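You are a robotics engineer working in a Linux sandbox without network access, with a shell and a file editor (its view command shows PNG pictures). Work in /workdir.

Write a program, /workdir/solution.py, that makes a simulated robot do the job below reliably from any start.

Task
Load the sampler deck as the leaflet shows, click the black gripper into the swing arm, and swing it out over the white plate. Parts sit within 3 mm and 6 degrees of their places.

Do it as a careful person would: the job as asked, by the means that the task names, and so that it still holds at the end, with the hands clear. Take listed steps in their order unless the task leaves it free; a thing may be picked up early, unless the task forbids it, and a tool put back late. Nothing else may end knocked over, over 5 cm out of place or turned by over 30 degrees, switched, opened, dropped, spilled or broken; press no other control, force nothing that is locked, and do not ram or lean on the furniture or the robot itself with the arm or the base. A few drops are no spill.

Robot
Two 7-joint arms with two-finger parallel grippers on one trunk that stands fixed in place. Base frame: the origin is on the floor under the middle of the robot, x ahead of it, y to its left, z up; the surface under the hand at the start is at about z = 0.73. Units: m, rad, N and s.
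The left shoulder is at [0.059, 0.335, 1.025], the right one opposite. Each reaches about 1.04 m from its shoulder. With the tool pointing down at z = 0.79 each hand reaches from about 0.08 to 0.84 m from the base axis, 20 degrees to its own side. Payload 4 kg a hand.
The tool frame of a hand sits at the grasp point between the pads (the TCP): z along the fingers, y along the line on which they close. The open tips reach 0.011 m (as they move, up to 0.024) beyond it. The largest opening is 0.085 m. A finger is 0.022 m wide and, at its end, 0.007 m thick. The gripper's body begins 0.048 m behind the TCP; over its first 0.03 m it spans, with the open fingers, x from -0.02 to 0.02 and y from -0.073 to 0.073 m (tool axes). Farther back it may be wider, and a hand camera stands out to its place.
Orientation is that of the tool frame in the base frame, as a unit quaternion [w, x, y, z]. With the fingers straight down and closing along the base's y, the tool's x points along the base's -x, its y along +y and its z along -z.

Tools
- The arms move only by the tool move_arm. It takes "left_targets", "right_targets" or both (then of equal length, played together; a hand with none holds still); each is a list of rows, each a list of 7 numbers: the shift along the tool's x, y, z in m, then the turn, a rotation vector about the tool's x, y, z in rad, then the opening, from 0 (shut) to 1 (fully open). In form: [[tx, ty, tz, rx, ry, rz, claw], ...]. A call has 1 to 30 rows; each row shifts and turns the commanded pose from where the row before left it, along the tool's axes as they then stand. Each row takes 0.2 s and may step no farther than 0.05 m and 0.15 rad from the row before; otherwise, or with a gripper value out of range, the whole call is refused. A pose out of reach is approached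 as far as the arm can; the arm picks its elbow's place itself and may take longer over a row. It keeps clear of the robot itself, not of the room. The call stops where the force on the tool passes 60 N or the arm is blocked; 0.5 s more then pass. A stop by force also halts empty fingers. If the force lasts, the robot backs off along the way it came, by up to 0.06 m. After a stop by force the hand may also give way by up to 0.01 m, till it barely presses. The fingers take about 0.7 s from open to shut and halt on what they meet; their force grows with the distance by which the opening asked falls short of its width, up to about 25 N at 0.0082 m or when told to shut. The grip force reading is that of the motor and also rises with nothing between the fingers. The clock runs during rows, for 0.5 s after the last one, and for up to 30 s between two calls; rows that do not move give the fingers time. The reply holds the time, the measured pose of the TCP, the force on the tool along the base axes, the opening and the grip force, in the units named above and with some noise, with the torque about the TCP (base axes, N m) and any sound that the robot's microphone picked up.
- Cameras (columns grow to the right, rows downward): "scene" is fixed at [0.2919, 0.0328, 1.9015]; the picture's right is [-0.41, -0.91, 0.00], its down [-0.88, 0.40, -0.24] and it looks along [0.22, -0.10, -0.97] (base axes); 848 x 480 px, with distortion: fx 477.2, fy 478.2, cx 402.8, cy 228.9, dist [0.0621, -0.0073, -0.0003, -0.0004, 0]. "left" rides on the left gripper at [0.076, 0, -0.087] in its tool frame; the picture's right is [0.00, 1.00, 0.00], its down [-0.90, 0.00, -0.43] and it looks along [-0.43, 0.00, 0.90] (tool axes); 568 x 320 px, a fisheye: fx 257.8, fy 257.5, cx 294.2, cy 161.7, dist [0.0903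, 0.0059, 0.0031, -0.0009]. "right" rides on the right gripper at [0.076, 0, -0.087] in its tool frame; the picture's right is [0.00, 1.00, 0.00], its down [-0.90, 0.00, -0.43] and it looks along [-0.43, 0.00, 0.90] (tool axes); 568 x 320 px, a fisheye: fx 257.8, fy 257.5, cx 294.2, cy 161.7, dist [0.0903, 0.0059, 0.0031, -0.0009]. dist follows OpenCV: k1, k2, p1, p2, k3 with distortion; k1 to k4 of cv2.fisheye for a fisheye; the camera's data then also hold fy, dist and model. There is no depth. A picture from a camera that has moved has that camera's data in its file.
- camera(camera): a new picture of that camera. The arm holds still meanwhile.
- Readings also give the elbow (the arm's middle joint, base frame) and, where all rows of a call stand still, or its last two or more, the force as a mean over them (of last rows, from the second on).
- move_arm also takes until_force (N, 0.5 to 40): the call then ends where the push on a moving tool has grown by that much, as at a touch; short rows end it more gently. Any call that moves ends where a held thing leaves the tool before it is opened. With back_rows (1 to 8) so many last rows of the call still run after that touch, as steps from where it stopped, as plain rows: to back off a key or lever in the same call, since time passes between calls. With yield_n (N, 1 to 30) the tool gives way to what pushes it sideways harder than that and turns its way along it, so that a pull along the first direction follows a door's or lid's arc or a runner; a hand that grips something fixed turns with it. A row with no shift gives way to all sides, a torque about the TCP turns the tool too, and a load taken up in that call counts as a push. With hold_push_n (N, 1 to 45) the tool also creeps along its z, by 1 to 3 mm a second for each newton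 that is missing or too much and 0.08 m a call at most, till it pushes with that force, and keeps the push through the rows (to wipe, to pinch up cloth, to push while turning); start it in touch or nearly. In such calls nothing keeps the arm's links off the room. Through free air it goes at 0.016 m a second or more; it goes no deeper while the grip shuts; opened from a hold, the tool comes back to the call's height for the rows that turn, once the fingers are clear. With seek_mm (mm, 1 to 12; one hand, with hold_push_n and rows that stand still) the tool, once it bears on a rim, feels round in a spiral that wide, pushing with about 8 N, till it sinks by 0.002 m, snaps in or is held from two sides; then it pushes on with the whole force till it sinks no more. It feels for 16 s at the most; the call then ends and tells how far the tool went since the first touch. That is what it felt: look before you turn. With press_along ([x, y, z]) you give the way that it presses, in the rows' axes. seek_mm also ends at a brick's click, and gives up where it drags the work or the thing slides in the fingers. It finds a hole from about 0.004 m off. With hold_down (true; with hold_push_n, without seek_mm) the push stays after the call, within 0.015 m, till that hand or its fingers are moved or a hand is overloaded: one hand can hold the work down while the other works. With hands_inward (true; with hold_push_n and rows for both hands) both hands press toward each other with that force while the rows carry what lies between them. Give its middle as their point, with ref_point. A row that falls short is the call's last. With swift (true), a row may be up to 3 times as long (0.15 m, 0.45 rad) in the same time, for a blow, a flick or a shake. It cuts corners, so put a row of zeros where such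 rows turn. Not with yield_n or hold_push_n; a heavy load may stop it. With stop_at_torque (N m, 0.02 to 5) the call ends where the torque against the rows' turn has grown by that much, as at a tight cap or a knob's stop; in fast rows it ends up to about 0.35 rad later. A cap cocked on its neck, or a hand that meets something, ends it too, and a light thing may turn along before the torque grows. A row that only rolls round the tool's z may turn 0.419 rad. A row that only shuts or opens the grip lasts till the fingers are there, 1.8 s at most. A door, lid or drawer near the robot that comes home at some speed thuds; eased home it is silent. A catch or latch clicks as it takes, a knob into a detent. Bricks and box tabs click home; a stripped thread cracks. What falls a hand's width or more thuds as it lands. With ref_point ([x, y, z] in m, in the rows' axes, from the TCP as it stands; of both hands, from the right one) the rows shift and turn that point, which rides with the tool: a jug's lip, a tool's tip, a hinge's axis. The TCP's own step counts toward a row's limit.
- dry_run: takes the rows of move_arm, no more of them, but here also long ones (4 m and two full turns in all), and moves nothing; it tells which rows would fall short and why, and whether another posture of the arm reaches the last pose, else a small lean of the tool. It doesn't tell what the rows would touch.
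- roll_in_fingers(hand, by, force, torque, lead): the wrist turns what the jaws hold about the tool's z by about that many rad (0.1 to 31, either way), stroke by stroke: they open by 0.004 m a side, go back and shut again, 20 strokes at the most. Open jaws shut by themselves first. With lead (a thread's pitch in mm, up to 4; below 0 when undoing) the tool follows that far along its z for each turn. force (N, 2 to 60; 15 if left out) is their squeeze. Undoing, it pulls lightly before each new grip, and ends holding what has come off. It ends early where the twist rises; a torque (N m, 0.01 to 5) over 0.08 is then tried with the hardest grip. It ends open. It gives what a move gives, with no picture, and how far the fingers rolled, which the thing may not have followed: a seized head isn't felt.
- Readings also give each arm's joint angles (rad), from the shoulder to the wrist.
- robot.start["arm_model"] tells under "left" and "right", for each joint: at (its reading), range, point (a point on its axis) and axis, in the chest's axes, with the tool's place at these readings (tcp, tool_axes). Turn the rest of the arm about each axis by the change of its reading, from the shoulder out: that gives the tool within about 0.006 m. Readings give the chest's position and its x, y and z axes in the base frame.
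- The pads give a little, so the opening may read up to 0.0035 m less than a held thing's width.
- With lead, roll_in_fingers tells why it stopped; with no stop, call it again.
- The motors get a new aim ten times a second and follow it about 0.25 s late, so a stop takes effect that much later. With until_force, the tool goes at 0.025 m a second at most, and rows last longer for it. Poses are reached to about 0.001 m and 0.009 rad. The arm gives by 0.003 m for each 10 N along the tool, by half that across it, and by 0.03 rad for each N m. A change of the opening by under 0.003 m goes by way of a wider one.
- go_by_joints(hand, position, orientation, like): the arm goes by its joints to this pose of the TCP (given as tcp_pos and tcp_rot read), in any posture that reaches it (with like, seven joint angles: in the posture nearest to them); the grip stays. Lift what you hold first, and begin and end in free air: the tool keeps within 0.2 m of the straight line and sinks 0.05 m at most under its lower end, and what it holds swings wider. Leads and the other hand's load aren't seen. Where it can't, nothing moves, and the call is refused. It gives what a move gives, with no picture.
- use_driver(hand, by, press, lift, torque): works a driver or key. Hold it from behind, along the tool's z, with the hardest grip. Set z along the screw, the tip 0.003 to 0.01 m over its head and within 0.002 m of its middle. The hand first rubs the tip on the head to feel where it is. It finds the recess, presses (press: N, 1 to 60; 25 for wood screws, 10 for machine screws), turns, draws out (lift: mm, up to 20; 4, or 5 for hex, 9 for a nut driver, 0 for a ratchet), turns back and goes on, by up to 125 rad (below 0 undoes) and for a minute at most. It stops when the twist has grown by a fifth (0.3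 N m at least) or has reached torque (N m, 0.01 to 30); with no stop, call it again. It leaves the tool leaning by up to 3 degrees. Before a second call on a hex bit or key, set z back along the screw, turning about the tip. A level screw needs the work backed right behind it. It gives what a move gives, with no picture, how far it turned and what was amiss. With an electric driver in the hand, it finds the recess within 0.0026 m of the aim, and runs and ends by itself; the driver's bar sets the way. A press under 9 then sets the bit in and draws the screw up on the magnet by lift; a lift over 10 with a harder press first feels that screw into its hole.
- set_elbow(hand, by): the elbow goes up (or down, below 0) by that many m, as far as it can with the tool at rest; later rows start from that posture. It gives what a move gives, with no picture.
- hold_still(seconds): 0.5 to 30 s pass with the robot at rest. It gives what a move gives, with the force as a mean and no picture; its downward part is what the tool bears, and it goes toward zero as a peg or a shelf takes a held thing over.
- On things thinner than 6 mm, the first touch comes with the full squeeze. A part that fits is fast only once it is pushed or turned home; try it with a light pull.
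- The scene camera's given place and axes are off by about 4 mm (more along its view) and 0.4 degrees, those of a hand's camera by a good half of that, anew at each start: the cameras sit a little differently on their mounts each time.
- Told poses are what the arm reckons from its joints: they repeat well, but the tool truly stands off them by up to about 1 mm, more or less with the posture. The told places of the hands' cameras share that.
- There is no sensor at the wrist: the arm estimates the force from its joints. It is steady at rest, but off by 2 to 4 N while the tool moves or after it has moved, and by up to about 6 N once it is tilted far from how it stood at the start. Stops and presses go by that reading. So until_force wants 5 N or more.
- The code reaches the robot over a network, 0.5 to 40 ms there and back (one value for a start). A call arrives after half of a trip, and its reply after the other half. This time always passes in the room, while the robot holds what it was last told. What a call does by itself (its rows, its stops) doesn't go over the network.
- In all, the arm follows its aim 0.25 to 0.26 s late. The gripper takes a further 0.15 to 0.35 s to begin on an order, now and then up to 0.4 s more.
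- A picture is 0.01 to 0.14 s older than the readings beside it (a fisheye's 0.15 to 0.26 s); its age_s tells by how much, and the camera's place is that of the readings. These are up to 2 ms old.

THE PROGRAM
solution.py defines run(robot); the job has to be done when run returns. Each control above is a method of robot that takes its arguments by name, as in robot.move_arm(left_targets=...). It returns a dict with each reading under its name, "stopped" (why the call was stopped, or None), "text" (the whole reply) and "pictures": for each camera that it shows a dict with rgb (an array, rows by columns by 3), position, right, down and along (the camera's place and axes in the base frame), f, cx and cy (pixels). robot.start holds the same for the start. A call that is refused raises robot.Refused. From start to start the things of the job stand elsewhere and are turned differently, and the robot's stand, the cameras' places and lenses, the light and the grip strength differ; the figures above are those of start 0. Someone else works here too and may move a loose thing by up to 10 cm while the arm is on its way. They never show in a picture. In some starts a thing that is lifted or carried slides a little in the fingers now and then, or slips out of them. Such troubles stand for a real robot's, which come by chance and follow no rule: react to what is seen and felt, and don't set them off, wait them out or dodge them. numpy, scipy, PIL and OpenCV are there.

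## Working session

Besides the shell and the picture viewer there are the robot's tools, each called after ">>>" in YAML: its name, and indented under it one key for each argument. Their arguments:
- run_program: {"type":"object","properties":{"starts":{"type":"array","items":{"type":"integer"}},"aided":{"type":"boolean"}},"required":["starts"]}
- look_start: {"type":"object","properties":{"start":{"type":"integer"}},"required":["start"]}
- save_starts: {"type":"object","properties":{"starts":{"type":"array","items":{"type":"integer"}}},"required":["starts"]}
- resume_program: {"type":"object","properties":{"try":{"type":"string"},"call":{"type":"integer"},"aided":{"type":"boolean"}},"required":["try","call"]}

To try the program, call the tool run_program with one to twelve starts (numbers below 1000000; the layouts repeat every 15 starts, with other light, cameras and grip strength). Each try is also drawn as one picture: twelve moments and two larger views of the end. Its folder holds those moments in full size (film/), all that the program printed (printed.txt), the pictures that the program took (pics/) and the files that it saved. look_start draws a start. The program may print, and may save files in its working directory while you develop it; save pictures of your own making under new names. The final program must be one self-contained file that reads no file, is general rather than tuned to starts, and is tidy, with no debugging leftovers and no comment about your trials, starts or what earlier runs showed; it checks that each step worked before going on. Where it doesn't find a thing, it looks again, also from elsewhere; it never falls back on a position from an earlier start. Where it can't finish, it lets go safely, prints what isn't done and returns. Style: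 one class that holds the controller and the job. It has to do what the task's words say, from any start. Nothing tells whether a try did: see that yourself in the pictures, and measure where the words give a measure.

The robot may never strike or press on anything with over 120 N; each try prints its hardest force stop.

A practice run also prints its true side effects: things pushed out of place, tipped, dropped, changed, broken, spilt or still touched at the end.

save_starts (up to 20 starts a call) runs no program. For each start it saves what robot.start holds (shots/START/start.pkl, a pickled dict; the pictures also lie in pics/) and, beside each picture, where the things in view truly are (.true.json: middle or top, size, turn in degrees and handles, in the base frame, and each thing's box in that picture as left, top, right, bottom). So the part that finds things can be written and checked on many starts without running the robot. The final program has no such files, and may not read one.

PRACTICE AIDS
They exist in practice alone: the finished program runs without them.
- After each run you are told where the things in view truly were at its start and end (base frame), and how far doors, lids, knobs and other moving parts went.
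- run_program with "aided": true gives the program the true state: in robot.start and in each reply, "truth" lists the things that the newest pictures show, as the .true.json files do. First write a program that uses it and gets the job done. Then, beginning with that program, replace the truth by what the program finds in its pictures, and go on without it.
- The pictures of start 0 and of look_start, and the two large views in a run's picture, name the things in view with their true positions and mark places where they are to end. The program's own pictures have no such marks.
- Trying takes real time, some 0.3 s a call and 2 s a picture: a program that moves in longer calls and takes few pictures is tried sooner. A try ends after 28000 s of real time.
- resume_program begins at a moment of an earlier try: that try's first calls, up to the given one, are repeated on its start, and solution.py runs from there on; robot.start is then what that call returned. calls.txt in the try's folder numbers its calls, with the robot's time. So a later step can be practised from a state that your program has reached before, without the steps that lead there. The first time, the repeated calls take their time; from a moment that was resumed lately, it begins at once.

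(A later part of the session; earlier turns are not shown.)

```bash
cd /workdir && cat src/40_plan.py
```

```text
# ---------------------------------------------------------------- planning

def hold_pose(grip, lean):
    """The tool's pose in a part's frame; a lean above 0 raises the camera's side."""
    to_tips = (grip.depth - 0.012 * abs(np.sin(lean))) / np.cos(lean)
    return grip.aim @ frame(rotation=(0, lean + np.pi, 0)) @ frame((0, 0, to_tips - tip_reach(grip.width)))


def toppled_grips(part, pose):
    """Grips for a part that doesn't stand: by its handles that lie about level and, if it only leans, as usual."""
    ground = apply(pose, part.model.corners)[:, 2].min()
    grips = list(part.grips) if is_leaning(pose) else []
    for place in part.handles:
        point, across = apply(pose, place.point), pose[:3, :3] @ place.axis
        room = point[2] - ground - 0.002 - abs(across[2]) * (place.width / 2 + 0.012)
        if abs(across[2]) < 0.65 and room > 0.003:
            for side, depth, along in product((1, -1), {min(room, 0.016), min(room, 0.009)}, (0, 0.007, -0.007)):
                aim = inverse(pose) @ frame(point, level_axes(side * across)) @ flat(along, 0)
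                grips.append(Record(width=place.width, aim=aim, depth=depth, leans=np.radians((*LEANS, -LEANS[-1])),
                                    cost=place.cost + (0.016 - depth) * 60 + 5 * bool(along)))
    return grips


def hand_station(hand, pose):
    """The station of a tool pose, with the yaw in the middle of this wrist's range."""
    station = pose_station(pose, 0)
    span = arm_span(hand, station)
    return pose_station(pose, SIDE[hand] * np.radians(163) + np.arctan2(span[1], span[0]))


def backed(pose, distance=STANDOFF):
    """A tool pose drawn back along the fingers."""
    return pose @ frame((0, 0, -distance))


def crowding(poses, opening, solids):
    """A cost for how near the hand comes to things at some poses; endless if it touches."""
    points = hand_points(round(opening, 3))
    nearest = gaps(np.concatenate([apply(pose, points) for pose in poses]), solids, 0.018)
    return np.inf if nearest.min() < 0.0015 else (((0.018 - nearest) / 0.014) ** 3).sum()


def reach_cost(hand, poses):
    """A cost for the worst strain of an arm at some tool poses; endless if one is out of reach."""
    worst = 0.0
    for pose in poses:
        worst = max(worst, strain(hand, hand_station(hand, pose)))
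        if worst > 1:
            return np.inf
    return worst ** 2


def handicap(failures, hand, hold):
    """A cost for using a hand, or its very hold, again after plans with it have failed."""
    return sum(1 + (pose_distance(hold, plan.hold) < 0.025) for plan in failures if plan.hand == hand)


def best_end(part, poses, hold, width, solids, hands):
    """For each of the hands that can, the best way to take or leave a part at one of the poses."""
    best = {hand: Record(cost=np.inf) for hand in hands}
    for pose in poses if hands else ():
        for turn in part.turns if abs(pose[2, 2]) > 0.9 or not part.round else [0]:
            tool = pose @ flat(0, 0, 0, turn) @ hold
            if tool[2, 2] > -0.35:
                continue
            raised = moved(tool, (0, 0, part.depth + HOVER))
            costs = {hand: reach_cost(hand, [tool, raised, backed(tool)]) for hand in hands}
            if not any(costs[hand] < best[hand].cost for hand in hands):
                continue
            sweep, own = [tool, backed(tool, STANDOFF / 2), backed(tool)], placed_solids(part.model, pose)
            tight, opening = min((crowding(sweep + [raised], span, solids) + crowding(sweep, span, own), span)
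                                 for span in width + np.array([0.016, 0.009, 0.006]))
            for hand in hands:
                if costs[hand] + tight < best[hand].cost:
                    best[hand] = Record(cost=costs[hand] + tight, pose=pose, turn=flat(0, 0, 0, turn), opening=opening)
    return {hand: end for hand, end in best.items() if end.cost < np.inf}


def best_transfer(part, start, goals, solids, failures):
    """The best way for one hand to bring a part from its pose to one of the goals, if there is any."""
    options = [(grip.cost + 2 * lean ** 2 + 0.3 * max(-lean, 0), grip, lean)
               for grip in (part.grips if stands(start) else toppled_grips(part, start)) for lean in grip.leans]
    best = Record(cost=np.inf, hand=None, final=False)
    for extra, grip, lean in sorted(options, key=lambda option: option[0]):
        hold = hold_pose(grip, lean)
        if extra + 0.6 > best.cost:
            break
        if all((goal @ flat(0, 0, 0, turn) @ hold)[2, 2] > -0.35 for goal in goals[:1] for turn in part.turns):
            continue
        takes = best_end(part, [start], hold, grip.width, solids, SIDE)
        for hand, leave in best_end(part, goals, hold, grip.width, solids, takes).items():
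            cost = takes[hand].cost + leave.cost + extra + handicap(failures, hand, hold)
            if cost < best.cost:
                best = Record(hand=hand, grip=grip, hold=hold, take=takes[hand], leave=leave, cost=cost, final=False)
    return best


def free_spots(part, deck, solids, rest=np.eye(4), yaws=(0, 45, -45)):
    """Poses for a part on open parts of the table, where both hands or one can work at ease; the best come first."""
    def room(pose, limit):
        return gaps(apply(pose, part.points[::2]) + (0, 0, 0.005), solids, limit).min()

    spots = [deck @ flat(x, y) for x in np.arange(-0.26, 0.11, 0.03) for y in np.arange(-0.39, 0.40, 0.03)]
    rated = [(room(spot @ rest, 0.07), spot) for spot in spots]
    chosen = []
    for gap, spot in sorted(rated, key=lambda pair: np.hypot(pair[1][0, 3] - 0.5, pair[1][1, 3] / 2) - 5 * pair[0]):
        if gap > 0.015 and all(np.linalg.norm((spot - other)[:3, 3]) > 0.1 for other in chosen):
            chosen.append(spot)
    yaws = [0] if part.round and stands(rest) else np.radians(yaws)
    poses = [spot @ flat(0, 0, 0, yaw) @ rest for spot in chosen[:5] for yaw in yaws]
    return [pose for pose in poses if room(pose, 0.02) > 0.01]


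def plan_transfer(part, start, goal, deck, solids, failures):
    """A transfer straight to the goal or, where that is awkward, to a free spot from which it goes better."""
    room = solids + [TABLE_TOP]
    best = best_transfer(part, start, [goal], room, failures)
    best.final = True
    for spot in free_spots(part, deck, solids) if best.cost > AWKWARD else ():
        if not best.final and np.linalg.norm((spot - best.leave.pose)[:3, 3]) > 0.01:
            break
        first = best_transfer(part, start, [spot], room, failures)
        if first.cost + 1 < best.cost:
            first.cost += 1 + max(best_transfer(part, spot, [goal], room, failures).cost - 4, 0)
            best = min(best, first, key=lambda plan: plan.cost)
    return best


def way_up(part, pose):
    """The shortest series of ways to rest that leads from a toppled part's pose to upright, one grip for each turn."""
    def one_grip(a, b):
        """Tells whether the hand can come from one direction that is steep enough in both poses."""
        ups = np.array([a[2, :3], b[2, :3]])
        pairs = [ups - np.outer(ups @ place.axis, place.axis) for place in part.handles]
        return any((pair @ unit(unit(pair).sum(0))).min() > 0.55 for pair in pairs)

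    upright, *rests = resting_ways(part)
    if is_leaning(pose):
        return [upright, upright]
    own = max(rests, key=lambda rest: max((rest @ flat(0, 0, 0, turn))[2, :3] @ pose[2, :3] for turn in part.turns))
    ways = [[own, *between, upright] for count in range(3) for between in permutations(rests, count)]
    return min((way for way in ways if all(map(one_grip, way, way[1:]))), default=[],
               key=lambda way: (len(way), max(-a[2, :3] @ b[2, :3] for a, b in zip(way, way[1:]))))


def plan_raising(part, start, deck, solids, failures):
    """A transfer that turns a toppled part toward upright or, failing that, lays it where that can be done."""
    room, way = solids + [TABLE_TOP], way_up(part, start)
    spots = [free_spots(part, deck, solids, rest, range(0, 360, 45)) for rest in way[:3]]
    for index in (1, 0) if way else ():
        plan = best_transfer(part, start, spots[index], room, failures)
        if plan.hand and stands(way[index]):
            return plan
        for pose in spots[index] if plan.hand else ():
            if best_transfer(part, pose, spots[index + 1][:16], room, failures).hand:
                plan = best_transfer(part, start, [pose], room, failures)
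                if plan.hand:
                    return plan
    return Record(hand=None)


def plan_press(pose, solids, failures):
    """The best hand and tool pose for pressing on the gripper, with the finger tips' lowest edge over its peg."""
    options = []
    for turn in np.arange(4) * np.pi / 2:
        for lean in np.radians(LEANS[:7]):
            hold = (flat(PEG[0], 0, PEG_ARM_TOP + 0.004, turn) @ frame(rotation=(0, lean + np.pi, 0))
                    @ frame((0.011 * np.sign(lean), 0, -tip_reach(0))))
            for hand, end in best_end(PARTS["black gripper"], [pose], hold, 0, solids, SIDE).items():
                cost = end.cost + 4 * lean ** 2 + handicap(failures, hand, hold)
                options.append(Record(hand=hand, tool=pose @ hold, cost=cost))
    return min(options, key=lambda option: option.cost, default=None)


def plan_swing(arm, angle, solids, carried, failures):
    """The best hand and its tool's poses for turning the swing arm by its beam through an angle."""
    options = []
    for grip in BEAM_GRIPS:
        for lean in grip.leans:
            hold = hold_pose(grip, lean)
            poses = [arm @ flat(0, 0, 0, turn) @ hold for turn in np.linspace(0, angle, 19)]
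            ends = [backed(poses[0]), backed(poses[-1])]
            cost = (crowding(poses[::3] + ends, BEAM_OPENING, solids)
                    + crowding([poses[0], ends[0]], BEAM_OPENING, carried) + 2 * lean ** 2)
            for hand in SIDE:
                if abs(hand_station(hand, poses[-1])[3] - hand_station(hand, poses[0])[3]) < np.pi:
                    options.append(Record(hand=hand, hold=hold, poses=poses,
                                          cost=cost + reach_cost(hand, poses) + handicap(failures, hand, hold)))
    return min(options, key=lambda option: option.cost)


def route(hand, start, goal, points, solids, laden):
    """Stations from start to goal that are safe for the points of the tool and its load; a load is kept low."""
    known = {}

    def gap_at(station):
        key = station.tobytes()
        if key not in known:
            reachable = strain(hand, station) <= max(1.1, strain(hand, start))
            gap = gaps(apply(station_pose(station), points), solids, CLEARANCE).min() if reachable else -2
            known[key] = gap - (gap < 0.0005)
        return known[key]

    def slack(stations, wanted, floor):
        """By how much a stretch keeps more distance than is wanted; it is followed only while that is over a floor."""
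        track, least = interpolate(stations, 0.012, 0.09), np.inf
        for station in track[len(track) // 2::4] + track[::-1]:
            least = min(least, gap_at(station) - wanted + 0.002)
            if least <= floor:
                break
        return least

    def way_out(station, aside, level):
        stations = [station] if aside is None else [station, within_reach(hand, shifted(station, (*aside, 0.008)))]
        return stations + [within_reach(hand, shifted(stations[-1], (0, 0, max(level - stations[-1][2], 0))))]

    def crossing(a, b, bow):
        side = np.cross(unit((b - a)[:3]), (0, 0, 1))
        return [a, shifted((a + b) / 2, bow * side), b]

    def cost(option):
        level, bow, pair = option
        detour = abs(bow) / 2 + sum(np.hypot(*aside) + 0.05 for aside in pair if aside)
        return detour + (2.6 * level if laden else abs(level - CRUISE))

    asides = [(size * np.cos(turn), size * np.sin(turn)) for size in (0.035, 0.08) for turn in np.arange(8) * np.pi / 4]
    asides += [(-0.14, 0), (-0.22, 0)]
    pairs = [*product([None, *asides], [None]), *product([None], asides), ((-0.08, 0),) * 2, ((-0.2, 0),) * 2]
    levels = min(start[2], goal[2]) + np.arange(0, 0.22, 0.025)
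    best, best_slack = None, -0.5
    for level, bow, pair in sorted(product(levels, BOWS, pairs), key=cost):
        out, back = (way_out(end, aside, level) for end, aside in zip((start, goal), pair))
        across, margin = crossing(out[-1], back[-1], bow), np.inf
        for stretch, wanted in ((out, gap_at(start)), (back, gap_at(goal)), (across, CLEARANCE)):
            if margin > best_slack:
                margin = min(margin, slack(stretch, wanted, best_slack))
        if margin > best_slack:
            best, best_slack = out[1:] + across[1:-1] + back[::-1], margin
        if best_slack >= 0:
            break
    return best
```

```bash
cd /workdir && cat src/55_job.py
```

```text
    # ------------------------------------------------------------ handling a part

    def take(self, name, plan):
        """Goes to a part, looks at it once more from close by, grips it and lifts it."""
        part, hand, pose = PARTS[name], plan.hand, self.poses[name]
        self.park(OTHER[hand])
        self.opening[hand] = plan.take.opening
        self.travel(hand, hand_station(hand, backed(pose @ plan.take.turn @ plan.hold)))
        view = self.look(hand)
        fit = fit_close(view, part, pose, self.solids(name, "deck"))
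        self.log("take", name, fit, pose)
        if fit.merit < (FAINT if self.doubts[name] or not stands(pose) else FOUND):
            self.doubts[name] += 1
            raise self.Setback("it is not where it was")
        if self.notice_strays(view):
            raise self.Setback("other things are not where they were")
        self.poses[name] = fit.pose
        tool = fit.pose @ plan.take.turn @ plan.hold
        self.move({hand: [self.station_for(hand, backed(tool, 0.055))]}, step=0.01)
        if not self.press(hand, self.station_for(hand, tool), 0.005):
            raise self.Setback("the fingers met something")
        self.set_fingers(hand, 0)
        self.log("grip", name)
        if abs(self.reply[hand + "_opening"] - plan.grip.width + 0.0005) > 0.0035:
            raise self.Setback("the grip has the wrong width")
        view = self.look(hand)
        fit = fit_gripped(view, part, plan.grip, plan.hold, self.poses[name] @ plan.take.turn)
        self.log("held", name, fit, view.tool @ inverse(plan.hold), view.tool)
        if fit.merit < FAINT / 2:
            raise self.Setback("it is not in the fingers as it should be")
        self.load = Record(name=name, part=part, hand=hand, grip=plan.grip, hold=fit.hold, first_hold=fit.hold,
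                           merit=fit.merit, may_turn=not part.round)
        self.clicked = self.clicked and part.base != "swing arm"
        del self.poses[name]
        self.lift(HOVER + (part.depth if pose[2, 3] > TABLE + 0.005 else 0.007))

    def lift(self, height):
        hand = self.load.hand
        self.move({hand: [shifted(self.station[hand], (0, 0, height))]}, step=0.012)
        self.check_grip()

    def gripping(self):
        return self.load and self.reply[self.load.hand + "_opening"] > self.load.grip.width - 0.005

    def check_grip(self):
        if not self.gripping():
            raise self.Setback("it slipped out of the fingers")

    def look_at_load(self):
        """Sees how the load sits in the fingers and the tool stands to the deck; returns the correction of poses."""
        load = self.load
        self.check_grip()
        view = self.look(load.hand)
        fit = follow_held(view, load)
        self.log("held", load.name, fit, view.tool @ inverse(load.hold), view.tool)
        if fit.merit < 0.35 * load.merit:
            raise self.Setback("it is not seen in the fingers")
        load.hold = fit.hold
        return self.register(view, placed_solids(load.part.model, fit.pose))

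    def way_to_leave(self, poses):
        """The best way to leave the load, as it now sits in the fingers, at one of the poses, if there is any."""
        load = self.load
        return best_end(load.part, poses, load.hold, load.grip.width, self.obstacles(), [load.hand]).get(load.hand)

    def carry(self, goal, leave):
        """Brings the load over a goal and lines it up; returns the station that seats it and the way to leave it."""
        load, hand = self.load, self.load.hand
        up = (0, 0, load.part.depth + HOVER)
        tool = goal @ leave.turn @ load.hold
        for _ in range(5):
            hover = hand_station(hand, moved(tool, up))
            way = hover - self.station[hand]
            if np.linalg.norm(way) > 0.3 or np.linalg.norm(way[:2]) > 0.02:
                self.travel(hand, hover)
            else:
                self.move({hand: [hover]}, SETTLE, 0.01)
            planned = load.hold
            correction = self.look_at_load()
            slid = pose_distance(planned, load.hold) > 0.006
            if slid and crowding([goal @ leave.turn @ load.hold], leave.opening, self.obstacles()) == np.inf:
                leave = self.way_to_leave([goal])
                if not leave:
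                    raise self.Setback("it has turned too far in the fingers")
            tool = inverse(correction) @ goal @ leave.turn @ load.hold
            change = hand_station(hand, moved(tool, up)) - self.station[hand]
            self.log("align", load.name, change, correction, Record(tool=self.tool(hand)))
            if np.linalg.norm(change[:2]) < 0.004 and change[2] < HOVER - 0.004 and np.linalg.norm(change[3:]) < 0.03:
                return self.station_for(hand, tool), leave
        raise self.Setback("it does not stay still in the fingers")

    def lower(self, station, goal):
        """Lowers the load to its seat; tells whether it went in rather than stopping on a rim."""
        load, hand = self.load, self.load.hand
        sunk = np.clip((load.hold - load.first_hold)[2, 3], 0, 0.01)
        self.move({hand: [shifted(station, (0, 0, load.part.depth + 0.005))]}, 2, 0.01)
        self.press(hand, shifted(station, (0, 0, -0.001 - sunk)), 0.002)
        self.log("seat", load.name, self.station[hand] - station)
        if self.station[hand][2] - station[2] < load.part.slack and load.part.base != "swing arm":
            return True
        self.move({hand: []}, still=SETTLE)
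        pose = self.look_at_load() @ self.tool(hand) @ inverse(load.hold)
        excess = (apply(pose, load.part.points) - apply(goal, load.part.points))[:, 2].max()
        self.log("note", "above seat", excess)
        return excess < load.part.slack

    def click_in(self):
        """Presses the gripper's peg home with the finger tips till the catch is heard; returns the hand that did."""
        plan = plan_press(self.poses["black gripper"], self.solids("black gripper"), self.failures)
        if not plan:
            raise self.Setback("it can't be pressed")
        hand = plan.hand
        self.park(OTHER[hand])
        self.set_fingers(hand, 0)
        self.travel(hand, hand_station(hand, backed(plan.tool, 0.05)))
        tool = inverse(self.register(self.look(hand), self.solids("deck", "swing arm", *self.seated))) @ plan.tool
        self.move({hand: [self.station_for(hand, moved(tool, (0, 0, 0.008)))]}, step=0.01)
        deepest = self.station_for(hand, moved(tool, (0, 0, -0.012)))
        for force in (15, 15, 22):
            if not self.clicked:
                self.move({hand: [deepest]}, step=0.002, until_force=force)
                self.log("grip", "click")
        self.draw_back(hand)
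        return hand

    def put(self, goal, leave, final):
        """Carries the load to a goal and leaves it there; after a jam it tries again a little to the side."""
        load = self.load
        for go in range(len(NUDGES) if final else 2):
            station, leave = self.carry(goal, leave)
            nudge = 0.0012 * level_axes(self.tool(load.hand)[:3, 1])[:, :2] @ NUDGES[self.jams % len(NUDGES)]
            if self.lower(shifted(station, nudge), goal @ leave.turn):
                self.poses[load.name] = goal
                self.let_go(load.hand, leave.opening)
                return
            self.jams += final
            self.lift(max(station[2] + load.part.depth + HOVER - self.station[load.hand][2], 0))
            if final and go > 0 and pose_distance(load.hold, load.first_hold) > 0.004:
                break
        raise self.Setback("it jams")

    def put_aside(self):
        """Stands the load on a free spot of the table; failing that, lowers it where it is till it touches."""
        load, hand = self.load, self.load.hand
        leave = self.way_to_leave(free_spots(load.part, self.poses["deck"], self.solids(), yaws=range(0, 360, 45)))
        with suppress(self.Setback):
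            if leave:
                self.lift(load.part.depth)
                load.may_turn = True
                self.put(leave.pose, leave, False)
        if self.gripping():
            self.press(hand, np.r_[self.station[hand][:2], TABLE + 0.026, self.station[hand][3:]], 0.003)

    def withdraw(self, hand):
        """Leaves a hand empty and clear of the work after a setback; returns where it was."""
        if self.gripping():
            self.put_aside()
        last = self.station[hand][:3]
        self.let_go(hand, self.opening[hand] or min(max(self.reply[hand + "_opening"] + 0.012, 0.03), OPEN))
        return last

    def in_place(self, name, views):
        """Tells whether the pictures show a part on its place."""
        part, goal = PARTS[name], self.goal(name)
        others = self.solids(name, "deck", "plate cover")
        fit = fit_resting(views, part, goal, others, 0.02)
        self.log("inspect", name, fit, goal)
        if fit.merit < FAINT or misplacement(part, fit.pose, goal) > SEATED:
            return False
        freedom = (0.001, 0.001, 0, 0, 0, 0.01 * (not part.round))
        self.poses[name] = fit_pose(views, part.model, goal, freedom, (3, 1.5), others).pose
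        return True

    def transfer(self, name, plan):
        """Carries out a plan for a part; tells whether the part is then seen on its place."""
        self.take(name, plan)
        self.put(plan.leave.pose, plan.leave, plan.final)
        if not plan.final:
            return False
        hand = plan.hand if self.is_fast(name) else self.click_in()
        view = self.look(hand)
        self.register(view, placed_solids(PARTS[name].model, self.goal(name)))
        if not self.in_place(name, [view]):
            raise self.Setback("it is not seen on its place")
        self.notice_strays(view)
        return True

    def is_fast(self, name):
        """Tells whether a part that was just put on its place needs no click or has made it."""
        return PARTS[name].base != "swing arm" or self.clicked

    def plan_for(self, name, aside=False):
        """The next transfer of a part on its way to its place or, if it is to go aside, to a free spot."""
        part, start, deck, solids = PARTS[name], self.poses[name], self.poses["deck"], self.solids(name)
        if not stands(start):
            return plan_raising(part, start, deck, solids, self.failures)
        if aside:
            spots = free_spots(part, deck, self.solids())
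            return best_transfer(part, start, spots, solids + [TABLE_TOP], self.failures)
        return plan_transfer(part, start, self.goal(name), deck, solids, self.failures)

    def carry_out(self, name, plan):
        """Tries a transfer; if it fails or stands a part up, finds that anew. Tells whether it is on its place."""
        start = self.poses[name]
        last = start[:3, 3]
        try:
            if not plan.hand:
                raise self.Setback("it can't be gripped")
            self.log("plan", name, plan)
            placed = self.transfer(name, plan)
            if stands(start) or not stands(plan.leave.pose):
                return placed
        except self.Setback as setback:
            print(f"Setback with the {name}: {setback}.")
            self.log("note", name, "SETBACK", setback)
            self.failures.append(plan)
            if plan.hand:
                last = self.withdraw(plan.hand)
        self.find_again(name, self.poses[name][:3, 3] if name in self.poses else last)
        return self.is_on_place(name)

    def is_on_place(self, name):
        """Tells whether a part was found on its place; if so, it is from now on taken to face as that does."""
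        if misplacement(PARTS[name], self.poses[name], self.goal(name)) > SEATED:
            return False
        self.poses[name] = facing(PARTS[name], self.poses[name], self.goal(name))
        return True

    def make_room(self, name):
        """Moves a neighbour of a part out of the way, a loose one if possible; tells whether there was one."""
        outline = apply(self.poses[name], PARTS[name].points)
        staying = [name, *(PARTS[other].base for other in (name, *self.seated))]
        near = {other: gaps(outline, placed_solids(PARTS[other].model, self.poses[other]), 0.07).min()
                + 0.04 * (other in self.seated) for other in PARTS if other not in staying}
        for other in sorted(near, key=near.get):
            plan = near[other] < 0.07 and self.plan_for(other, aside=True)
            if plan and plan.hand:
                self.unseat([other])
                self.carry_out(other, plan)
                return True
        return False

    def unseat(self, names):
        self.seated = [name for name in self.seated if name not in names]

    def bring(self, name):
        """One go at bringing a part to its place, or to a spot on the way; tells whether it is fast on its place."""
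        while self.strays:
            self.find_again(self.strays[0], self.poses[self.strays[0]][:3, 3])
        if self.is_on_place(name) and self.is_fast(name):
            return True
        plan = self.plan_for(name)
        hemmed_in = 0 if plan.hand else sum(not failure.hand for failure in self.failures)
        if hemmed_in and self.make_room(name):
            return False
        if hemmed_in > 2:
            raise self.Unfinished(f"no grip was found for the {name}")
        return self.carry_out(name, plan) and self.is_fast(name)

    def install(self, name):
        """Brings a part to its place, in as many goes as that takes."""
        self.failures, self.jams = [], 0
        if not any(self.bring(name) for _ in range(GOES)):
            raise self.Unfinished(f"the {name} would not go to its place")
        self.seated.append(name)

    # ------------------------------------------------------------ the steps

    def misplaced_parts(self):
        """Looks the deck over; returns the seated parts that are not on their places."""
        views = self.look_around(self.on_deck((-0.01, -0.02, 0.04)))
        self.find_swing_arm(views)
        for view in views:
            self.register(view)
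        good = [name for name in self.seated if self.in_place(name, views)]
        good += [PARTS[name].base for name in good]
        return [name for name in self.seated if name not in good]

    def install_all(self, names):
        """Brings the named parts to their places in order, looks them over and puts right what has moved."""
        for _ in range(2 * len(names)):
            waiting = [name for name in names if name not in self.seated]
            if not waiting:
                waiting = self.misplaced_parts()
                self.unseat(waiting)
                self.strays += waiting
            if not waiting:
                return
            self.install(waiting[0])
        raise self.Unfinished("the parts would not stay on their places")

    def swing_left(self):
        """The angle by which the swing arm has yet to turn to stand over the plate."""
        return wrap(heading(self.poses["deck"]) + np.pi - heading(self.poses["swing arm"]))

    def swing(self):
        """Takes the swing arm by its beam and leads it round to its stop; returns the plan by which it went."""
        arm, angle = self.poses["swing arm"], self.swing_left()
        carried = scene([(MODELS[name], self.poses[name]) for name in ("swing arm", "black gripper")]).solids
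        plan = plan_swing(arm, angle - 0.015, self.solids("swing arm", "black gripper"), carried, self.failures)
        if plan.cost == np.inf:
            raise self.Unfinished("the swing arm can't be gripped")
        hand = plan.hand
        self.log("note", "swing", plan.cost, hand)
        try:
            self.park(OTHER[hand])
            self.opening[hand] = BEAM_OPENING
            self.travel(hand, within_reach(hand, hand_station(hand, backed(plan.poses[0]))))
            back = inverse(self.register(self.look(hand)))
            stations = [hand_station(hand, back @ pose) for pose in plan.poses]
            if not self.press(hand, stations[0], 0.005):
                raise self.Setback("the fingers met something")
            self.set_fingers(hand, 0)
            self.log("grip", "swing")
            if abs(self.reply[hand + "_opening"] - BEAM_GRIPS[0].width) >= 0.004:
                raise self.Setback("the grip has the wrong width")
            self.move({hand: stations[1:]}, 2, until_force=25)
            self.log("grip", "swing")
            self.poses["swing arm"] = self.tool(hand) @ inverse(back @ plan.poses[0]) @ arm
            self.poses["black gripper"] = self.goal("black gripper")
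        except self.Setback as setback:
            print(f"Setback with the swing arm: {setback}.")
            self.log("note", "swing", "SETBACK", setback)
        self.let_go(hand, BEAM_OPENING)
        return plan

    def swing_out(self):
        """Swings the arm over the plate and looks everything over."""
        self.failures = []
        for _ in range(3):
            plan = self.swing()
            misplaced = self.misplaced_parts()
            self.log("note", "swing left", np.degrees(self.swing_left()))
            if misplaced:
                self.unseat(misplaced)
                raise self.Unfinished("parts have left their places")
            if abs(self.swing_left()) < AT_STOP:
                return
            self.failures.append(plan)
        raise self.Unfinished("the swing arm would not go over the plate")

    def finish(self):
        """Lets go of what is still held and takes both hands clear."""
        with suppress(self.Setback, self.robot.Refused):
            if self.load:
                self.withdraw(self.load.hand)
        with suppress(self.robot.Refused):
            if "deck" in self.poses:
                self.park_both()

    def run(self):
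        """Does the job step by step, or tells what is left undone."""
        try:
            self.find_all()
            self.install_all([name for name in PARTS if name != "black gripper"])
            self.install_all(list(PARTS))
            self.swing_out()
            print("The deck is loaded and the gripper is swung out over the plate.")
        except (self.Unfinished, self.Setback, self.robot.Refused) as trouble:
            left = [name for name in PARTS if name not in self.seated]
            if "swing arm" not in self.poses or abs(self.swing_left()) >= AT_STOP:
                left.append("swinging the arm out")
            print(f"Stopped: {trouble}. Not done: {', '.join(left)}.")
        finally:
            self.finish()

    def log(self, *a):
        pass


def run(robot):
    DeckLoader(robot).run()
```

```bash
cd /workdir && cat dev/t46.py dev/both.sh; cat /tmp/o0 /tmp/o1 | grep -c . ; grep -h NOPLAN /tmp/o0 /tmp/o1; cat src/00_head.py src/25_parts.py
```

```text
exec(open('/workdir/dev/lib.py').read())
# planner on mixed random layouts
base=[]
for s in range(15):
    d=pickle.load(open(f'/workdir/set/{s}.pkl','rb')); base.append((d['deck'],{n:tpose(n,d['truth']) for n in PARTS}))
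C=pickle.load(open('/workdir/dev/drops.pkl','rb')); FIX={}
for s,n,p in C: FIX.setdefault(s,{k:p[k] for k in ('deck','leaflet','swing arm')})
def mk(poses):
    L=object.__new__(DeckLoader); L.poses=poses; L.failures=[]; L.seated=[]; return L
def gap(L,n,pose): return gaps(apply(pose,PARTS[n].points)+(0,0,.001),L.solids(n),0.1).min()
reach=lambda p:min(np.hypot(p[0,3]-0.059,p[1,3]-y) for y in (.335,-.335))
G={n:[] for n in PARTS}; RM=0
for s in range(15):
    L=mk({**FIX[s],**base[s][1]})
    for n in PARTS: G[n].append(gap(L,n,L.poses[n])); RM=max(RM,reach(L.poses[n]))
if sys.argv[1]=='0': print('#',{n:np.round(sorted(G[n])[:2],3).tolist() for n in G},RM,flush=True)
for seed in range(int(sys.argv[1]),int(os.environ.get('N',80)),int(sys.argv[2])):
    rng=np.random.default_rng(seed); s=seed%15; L=mk(dict(FIX[s])); t0=time.time()
    for n in sorted(PARTS,key=lambda n:rng.random()):
        while True:
            k=rng.integers(15); xy=(base[k][1][n]-base[k][0]+FIX[s]['deck'])[:2,3]+rng.normal(0,.035,2); pose=flat(*xy,TABLE,rng.uniform(0,6.283)*(not PARTS[n].round))
            if gap(L,n,pose)>0.018 and reach(pose)<RM and xy[0]>0.29: L.poses[n]=pose; break
    out=[]
    for n in PARTS:
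        P=PARTS[n]; moves=0
        for step in range(5):
            plan=L.plan_for(n)
            if not plan.hand:
                other=[]; L.carry_out=lambda o,p:(other.append(o),L.poses.__setitem__(o,p.leave.pose))
                if L.make_room(n): out.append(f'{n}:room({other[0]})'); continue
                out.append(f'{n}:NOPLAN{np.round(apply(inverse(L.poses["deck"])@L.poses[n],P.middle)[:2],3).tolist()}'); break
            start=L.poses[n]; h=plan.hand
            park=np.array([0.41, 0.56 * SIDE[h], 1.0, np.pi * SIDE[h], 0, 0])
            a=hand_station(h,backed(start@plan.take.turn@plan.hold))
            if route(h,park,a,hand_points(round(plan.take.opening,3))[::2],L.obstacles(),False) is None: out.append(n+':NOROUTE1')
            del L.poses[n]
            b=shifted(hand_station(h,start@plan.take.turn@plan.hold),(0,0,HOVER+0.007))
            c=hand_station(h,moved(plan.leave.pose@plan.leave.turn@plan.hold,(0,0,P.depth+HOVER)))
            pts=np.r_[hand_points(round(plan.grip.width,3))[::2],apply(inverse(plan.hold),np.r_[P.points,P.points-(0,0,.008)])]
            if route(h,b,c,pts,L.obstacles(),True) is None: out.append(n+':NOROUTE2')
            L.poses[n]=plan.leave.pose
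            if plan.cost>12: out.append(f'{n}:c{plan.cost:.0f}')
            if plan.final: break
        else: out.append(n+':LOOP')
        L.poses[n]=L.goal(n); L.seated.append(n)
    print(seed,s,out,'%.0fs'%(time.time()-t0),flush=True)
#!/bin/bash
cd /workdir; export OMP_NUM_THREADS=1 OPENBLAS_NUM_THREADS=1
python3 $1 0 2 > /tmp/o0 2>&1 & python3 $1 1 2 > /tmp/o1 2>&1; wait; sort -n /tmp/o0 /tmp/o1 > /tmp/o
79
0 0 ['orange trough:room(yellow tube)', 'orange trough:NOPLAN[0.212, 0.44]'] 56s
8 8 ['orange trough:room(red tube)', 'orange trough:NOPLAN[0.232, 0.369]'] 46s
78 3 ['plate cover:NOPLAN[0.275, -0.298]'] 20s
23 8 ['assay plate:NOPLAN[0.255, -0.358]'] 35s
55 10 ['assay plate:room(plate cover)', 'assay plate:NOPLAN[0.174, -0.314]'] 31s
59 14 ['orange trough:room(green tube)', 'orange trough:NOPLAN[0.256, 0.43]'] 44s
75 0 ['orange trough:room(yellow tube)', 'orange trough:NOPLAN[0.249, 0.428]'] 43s
"""Loads a sampler deck as its leaflet shows, clicks the gripper into the swing arm and swings it over the plate.

Every thing is known by a model of its edges. The models are searched for in the pictures of the hand cameras and
fitted to them; the deck serves to calibrate these cameras. Each transfer is planned against the models, watched by
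the camera of the hand that makes it and checked afterwards. Lengths are in m and angles in rad unless noted; a pose
is a 4 x 4 matrix, in the robot's base frame unless noted.
"""

from contextlib import suppress
from functools import lru_cache
from itertools import combinations, permutations, product
from types import SimpleNamespace as Record

import cv2
import numpy as np
from numpy.linalg import inv as inverse
from scipy.fft import fft2, ifft2
from scipy.optimize import linprog
from scipy.spatial import ConvexHull
from scipy.spatial.transform import Rotation

TABLE = 0.730  # the height of the table
OPEN = 0.085  # the widest opening of the fingers

# Moving
SETTLE = 4  # rows at rest before a picture
STANDOFF = 0.07  # how far a hand stands back from a grip while it looks
HOVER = 0.012  # how far a load hangs over what is to guide it
CLEARANCE = 0.018  # the distance kept from things on the way
CRUISE = 0.89  # the height at which an empty hand prefers to travel
BOWS = (0, 0.06, -0.06, 0.12, -0.12, 0.19, -0.19)  # sideways detours
LEANS = (0, 10, -10, 20, -20, 30, -30, 38, -38, 46, -46, 54)  # degrees by which a hand may lean in a grip
AWKWARD = 6.0  # a transfer that costs more than this may go by way of a free spot
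NUDGES = np.array([(0, 0), (-1, 0), (1, 0), (0, 1), (0, -1), (-2, 0), (2, 0)])  # small steps round a place

# Seeing; the merit of a fit goes from 0 to 1
FAINT, FOUND, LIKELY, SURE = 0.2, 0.3, 0.38, 0.72
NOTHING = Record(pose=np.eye(4), merit=0.0, count=0)
PIXEL_NOISE = 1.0

# Checking
SEATED = 0.004  # how far any corner of a part on its place may be off
AT_STOP = 0.03  # how far the swing arm may stand from its stop
GOES = 12  # transfers allowed for one part, those to free spots included


def make_grip(width, middle, floor, turn=0, cost=0.0, along=0.0, leans=LEANS):
    """A way to hold a part: across a width, aimed at a point in it, with the finger tips kept above a floor."""
    return Record(width=width, aim=flat(along, 0, middle, np.radians(turn)), depth=middle - floor, cost=cost,
                  leans=np.radians(leans))


def long_grips(width, length, middle, floor, high_floor):
    """Grips across a long part: best deep and in its middle, at need shallow or toward an end."""
    return [make_grip(width, middle + (level - floor) / 2, level, cost=shallow + 3 * abs(share),
                      along=share * (length / 2 - 0.01))
            for level, shallow in ((floor, 0), (high_floor, 2.5)) for share in (0, 0.5, -0.5, 1, -1)]


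def handle(width, axis, z, x=0.0, y=0.0, cost=0.0):
    """A place at which a toppled part can be gripped along one of its axes."""
    return Record(width=width, axis=np.eye(3)[axis], point=np.array([x, y, z]), cost=cost)


def box_handles(length, width, height):
    return [handle(size, axis, height / 2, end * (length / 2 - 0.018))
            for axis, size in ((1, width), (2, height)) for end in (0, 1, -1)]


def make_part(pieces, grips, handles, place, turns=(0, 180), hue=None, saturation=0.25, base="deck", depth=0.007,
              slack=0.003):
    """A loose thing of the job.

    Its place is given in the frame of its base, where it sinks by depth into what guides it; it may be let go
    within slack above that. It looks the same at each of the turns about its axis. Hue and least saturation are
    those of its last piece.
    """
    model = shape(*pieces)
    body = pieces[-1].corners
    middle = np.average([solid.corners.mean(0) for solid in model.solids], 0,
                        [np.ptp(solid.corners, axis=0).prod() for solid in model.solids])
    return Record(model=model, grips=grips, handles=handles, place=place, turns=np.radians(turns),
                  round=len(turns) > 2, hue=hue, saturation=saturation, base=base, depth=depth, slack=slack,
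                  middle=middle, core=body.mean(0) + 0.6 * (body - body.mean(0)),
                  points=np.r_[model.corners, model.edges[::3, :3]])


def slot(name):
    return flat(SLOT_X, SLOTS[name][0], DECK_TOP)


def trough(name, hue):
    return make_part(
        [mark(bevelled(0.094, 0.0223, 0.0012), 0.0426, tone=1),
         prism(bevelled(0.099, 0.0276, 0.002), 0.001, 0.0426, creases=False)],
        long_grips(0.028, 0.100, 0.028, 0.014, 0.031), box_handles(0.100, 0.028, 0.043), slot(name), hue=hue)


def tube(hole, hue):
    return make_part(
        [prism(circle(0.016), 0.0018, 0.054, creases=False), prism(circle(0.018), 0.054, 0.0648)],
        [make_grip(0.018, 0.059, 0.044), make_grip(0.018, 0.060, 0.055, cost=2, leans=LEANS[:5])],
        [handle(0.016, 0, 0.034), handle(0.065, 2, 0.0325), handle(0.016, 0, 0.011, cost=4),
         handle(0.018, 0, 0.058, cost=4)],
        flat(0.027 * hole, 0, 0.004), ALL_ROUND, hue, base="tube block", depth=0.026, slack=0.017)


ALL_ROUND = range(0, 360, 15)
# The parts, in the order of the leaflet's steps
PARTS = {
    "waste cup": make_part(
        [mark(circle(0.0374), 0.055, tone=1), prism(circle(0.044), 0, 0.055)],
        [make_grip(0.044, 0.040, 0.026), make_grip(0.044, 0.050, 0.043, cost=2, leans=LEANS[:7])],
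        [handle(0.044, 0, 0.030), handle(0.055, 2, 0.0275), *(handle(0.044, 0, z, cost=4) for z in (0.01, 0.047))],
        flat(*RINGS["waste cup"][:2], DECK_TOP), ALL_ROUND, hue=44),
    "dye vial": make_part(
        [prism(circle(0.021), 0.0485, 0.0615, creases=False),
         unseen(prism(circle(0.0272), 0, 0.041, creases=False), 0.022)],
        [make_grip(0.028, 0.032, 0.020), make_grip(0.021, 0.055, 0.043, cost=0.3)],
        [handle(0.028, 0, 0.027), handle(0.062, 2, 0.031), handle(0.028, 0, 0.010, cost=4),
         handle(0.021, 0, 0.058, cost=4)],
        flat(*RINGS["dye vial"][:2], DECK_TOP), ALL_ROUND, hue=20, saturation=0.12),
    "tube block": make_part(
        [*holes(4, 1, 0.027, 0, 0.0164, 0.030, 16), prism(rectangle(0.112, 0.034), 0.0005, 0.030)],
        long_grips(0.034, 0.112, 0.020, 0.008, 0.020), box_handles(0.112, 0.034, 0.030), slot("tube block")),
    "blue trough": trough("blue trough", hue=222),
    "orange trough": trough("orange trough", hue=24),
    "tip rack": make_part(
        [*holes(10, 4, 0.009, 0.009, 0.0039, 0.055, 6), prism(rectangle(0.095, 0.045), 0.040, 0.0426),
         unseen(prism(rectangle(0.087, 0.033), 0.040, 0.0545)), prism(rectangle(0.099, 0.049), 0, 0.040)],
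        long_grips(0.050, 0.100, 0.029, 0.017, 0.031), box_handles(0.100, 0.050, 0.055), slot("tip rack")),
    "purple tube": tube(1.5, hue=269),
    "green tube": tube(0.5, hue=137),
    "yellow tube": tube(-0.5, hue=48),
    "red tube": tube(-1.5, hue=2),
    "assay plate": make_part(
        [*holes(8, 4, 0.0125, 0.0115, 0.007, 0.0178), prism(rectangle(0.1083, 0.0543), 0.001, 0.0178)],
        long_grips(0.054, 0.108, 0.011, 0.0035, 0.0136), box_handles(0.108, 0.054, 0.018), slot("assay plate")),
    "plate cover": make_part(
        [prism(rectangle(0.0306, 0.008), 0.0122, 0.0208),
         prism(bevelled(0.114, 0.0595, 0.0017), 0.0006, 0.0085, creases=False)],
        [make_grip(0.008, 0.017, 0.0115), make_grip(0.032, 0.017, 0.0115, 90, 1.0),
         *(make_grip(0.059, 0.006, 0.002, 0, 1.5 + 64 * abs(along), along)
           for along in (0.023, -0.023, 0.046, -0.046))],
        [], flat(0, 0, 0.0102), hue=206, saturation=0.05, base="assay plate"),
    "black gripper": make_part(
        [*(mark(circle(0.007, x, 0, 8), 0.105, tone=-1) for x in (-0.009, 0.009)),
         *(prism(rectangle(0.014, 0.004, 0, y), 0, 0.032) for y in (-0.032, 0.032)),
         prism(rectangle(0.020, 0.0696), 0.032, 0.0395), prism(rectangle(0.031, 0.022, 0.0315), PEG[2], PEG_ARM_TOP),
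         prism(rectangle(0.0114, 0.0114, PEG[0]), 0.065, PEG[2]), prism(rectangle(0.0324, 0.0324), 0.040, 0.104)],
        [make_grip(0.034, 0.084, 0.068), make_grip(0.034, 0.084, 0.068, 180, 1.5),
         make_grip(0.034, 0.098, 0.091, 90, 1.0), make_grip(0.034, 0.098, 0.091, 270, 1.0)],
        [handle(0.034, 0, 0.046), handle(0.034, 1, 0.062), handle(0.034, 1, 0.084), handle(0.034, 0, 0.103, cost=4),
         handle(0.022, 1, 0.084, 0.037, cost=4), handle(0.069, 1, 0.026, cost=4),
         *(handle(0.014, 0, 0.012, 0, y, cost=4) for y in (-0.032, 0.032))],
        flat(SOCKET[0] + PEG[0], YIELDING_SIDE, SOCKET[2] - PEG[2], np.pi), (0,), base="swing arm", depth=0.016,
        slack=0.005),
}
MODELS = {"deck": DECK, "leaflet": LEAFLET, "swing arm": SWING_ARM, **{name: PARTS[name].model for name in PARTS}}
BEAM_GRIPS = [make_grip(0.023, 0.119, 0.108, turn, along=0.042) for turn in (0, 180)]
BEAM_OPENING = 0.04
# Plain parts are looked for first, so that they can't be taken for the fainter ones
SEARCH_ORDER = ("waste cup", "blue trough", "orange trough", "tip rack", "assay plate", "black gripper", "tube block",
                "purple tube", "green tube", "yellow tube", "red tube", "dye vial", "plate cover")
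```

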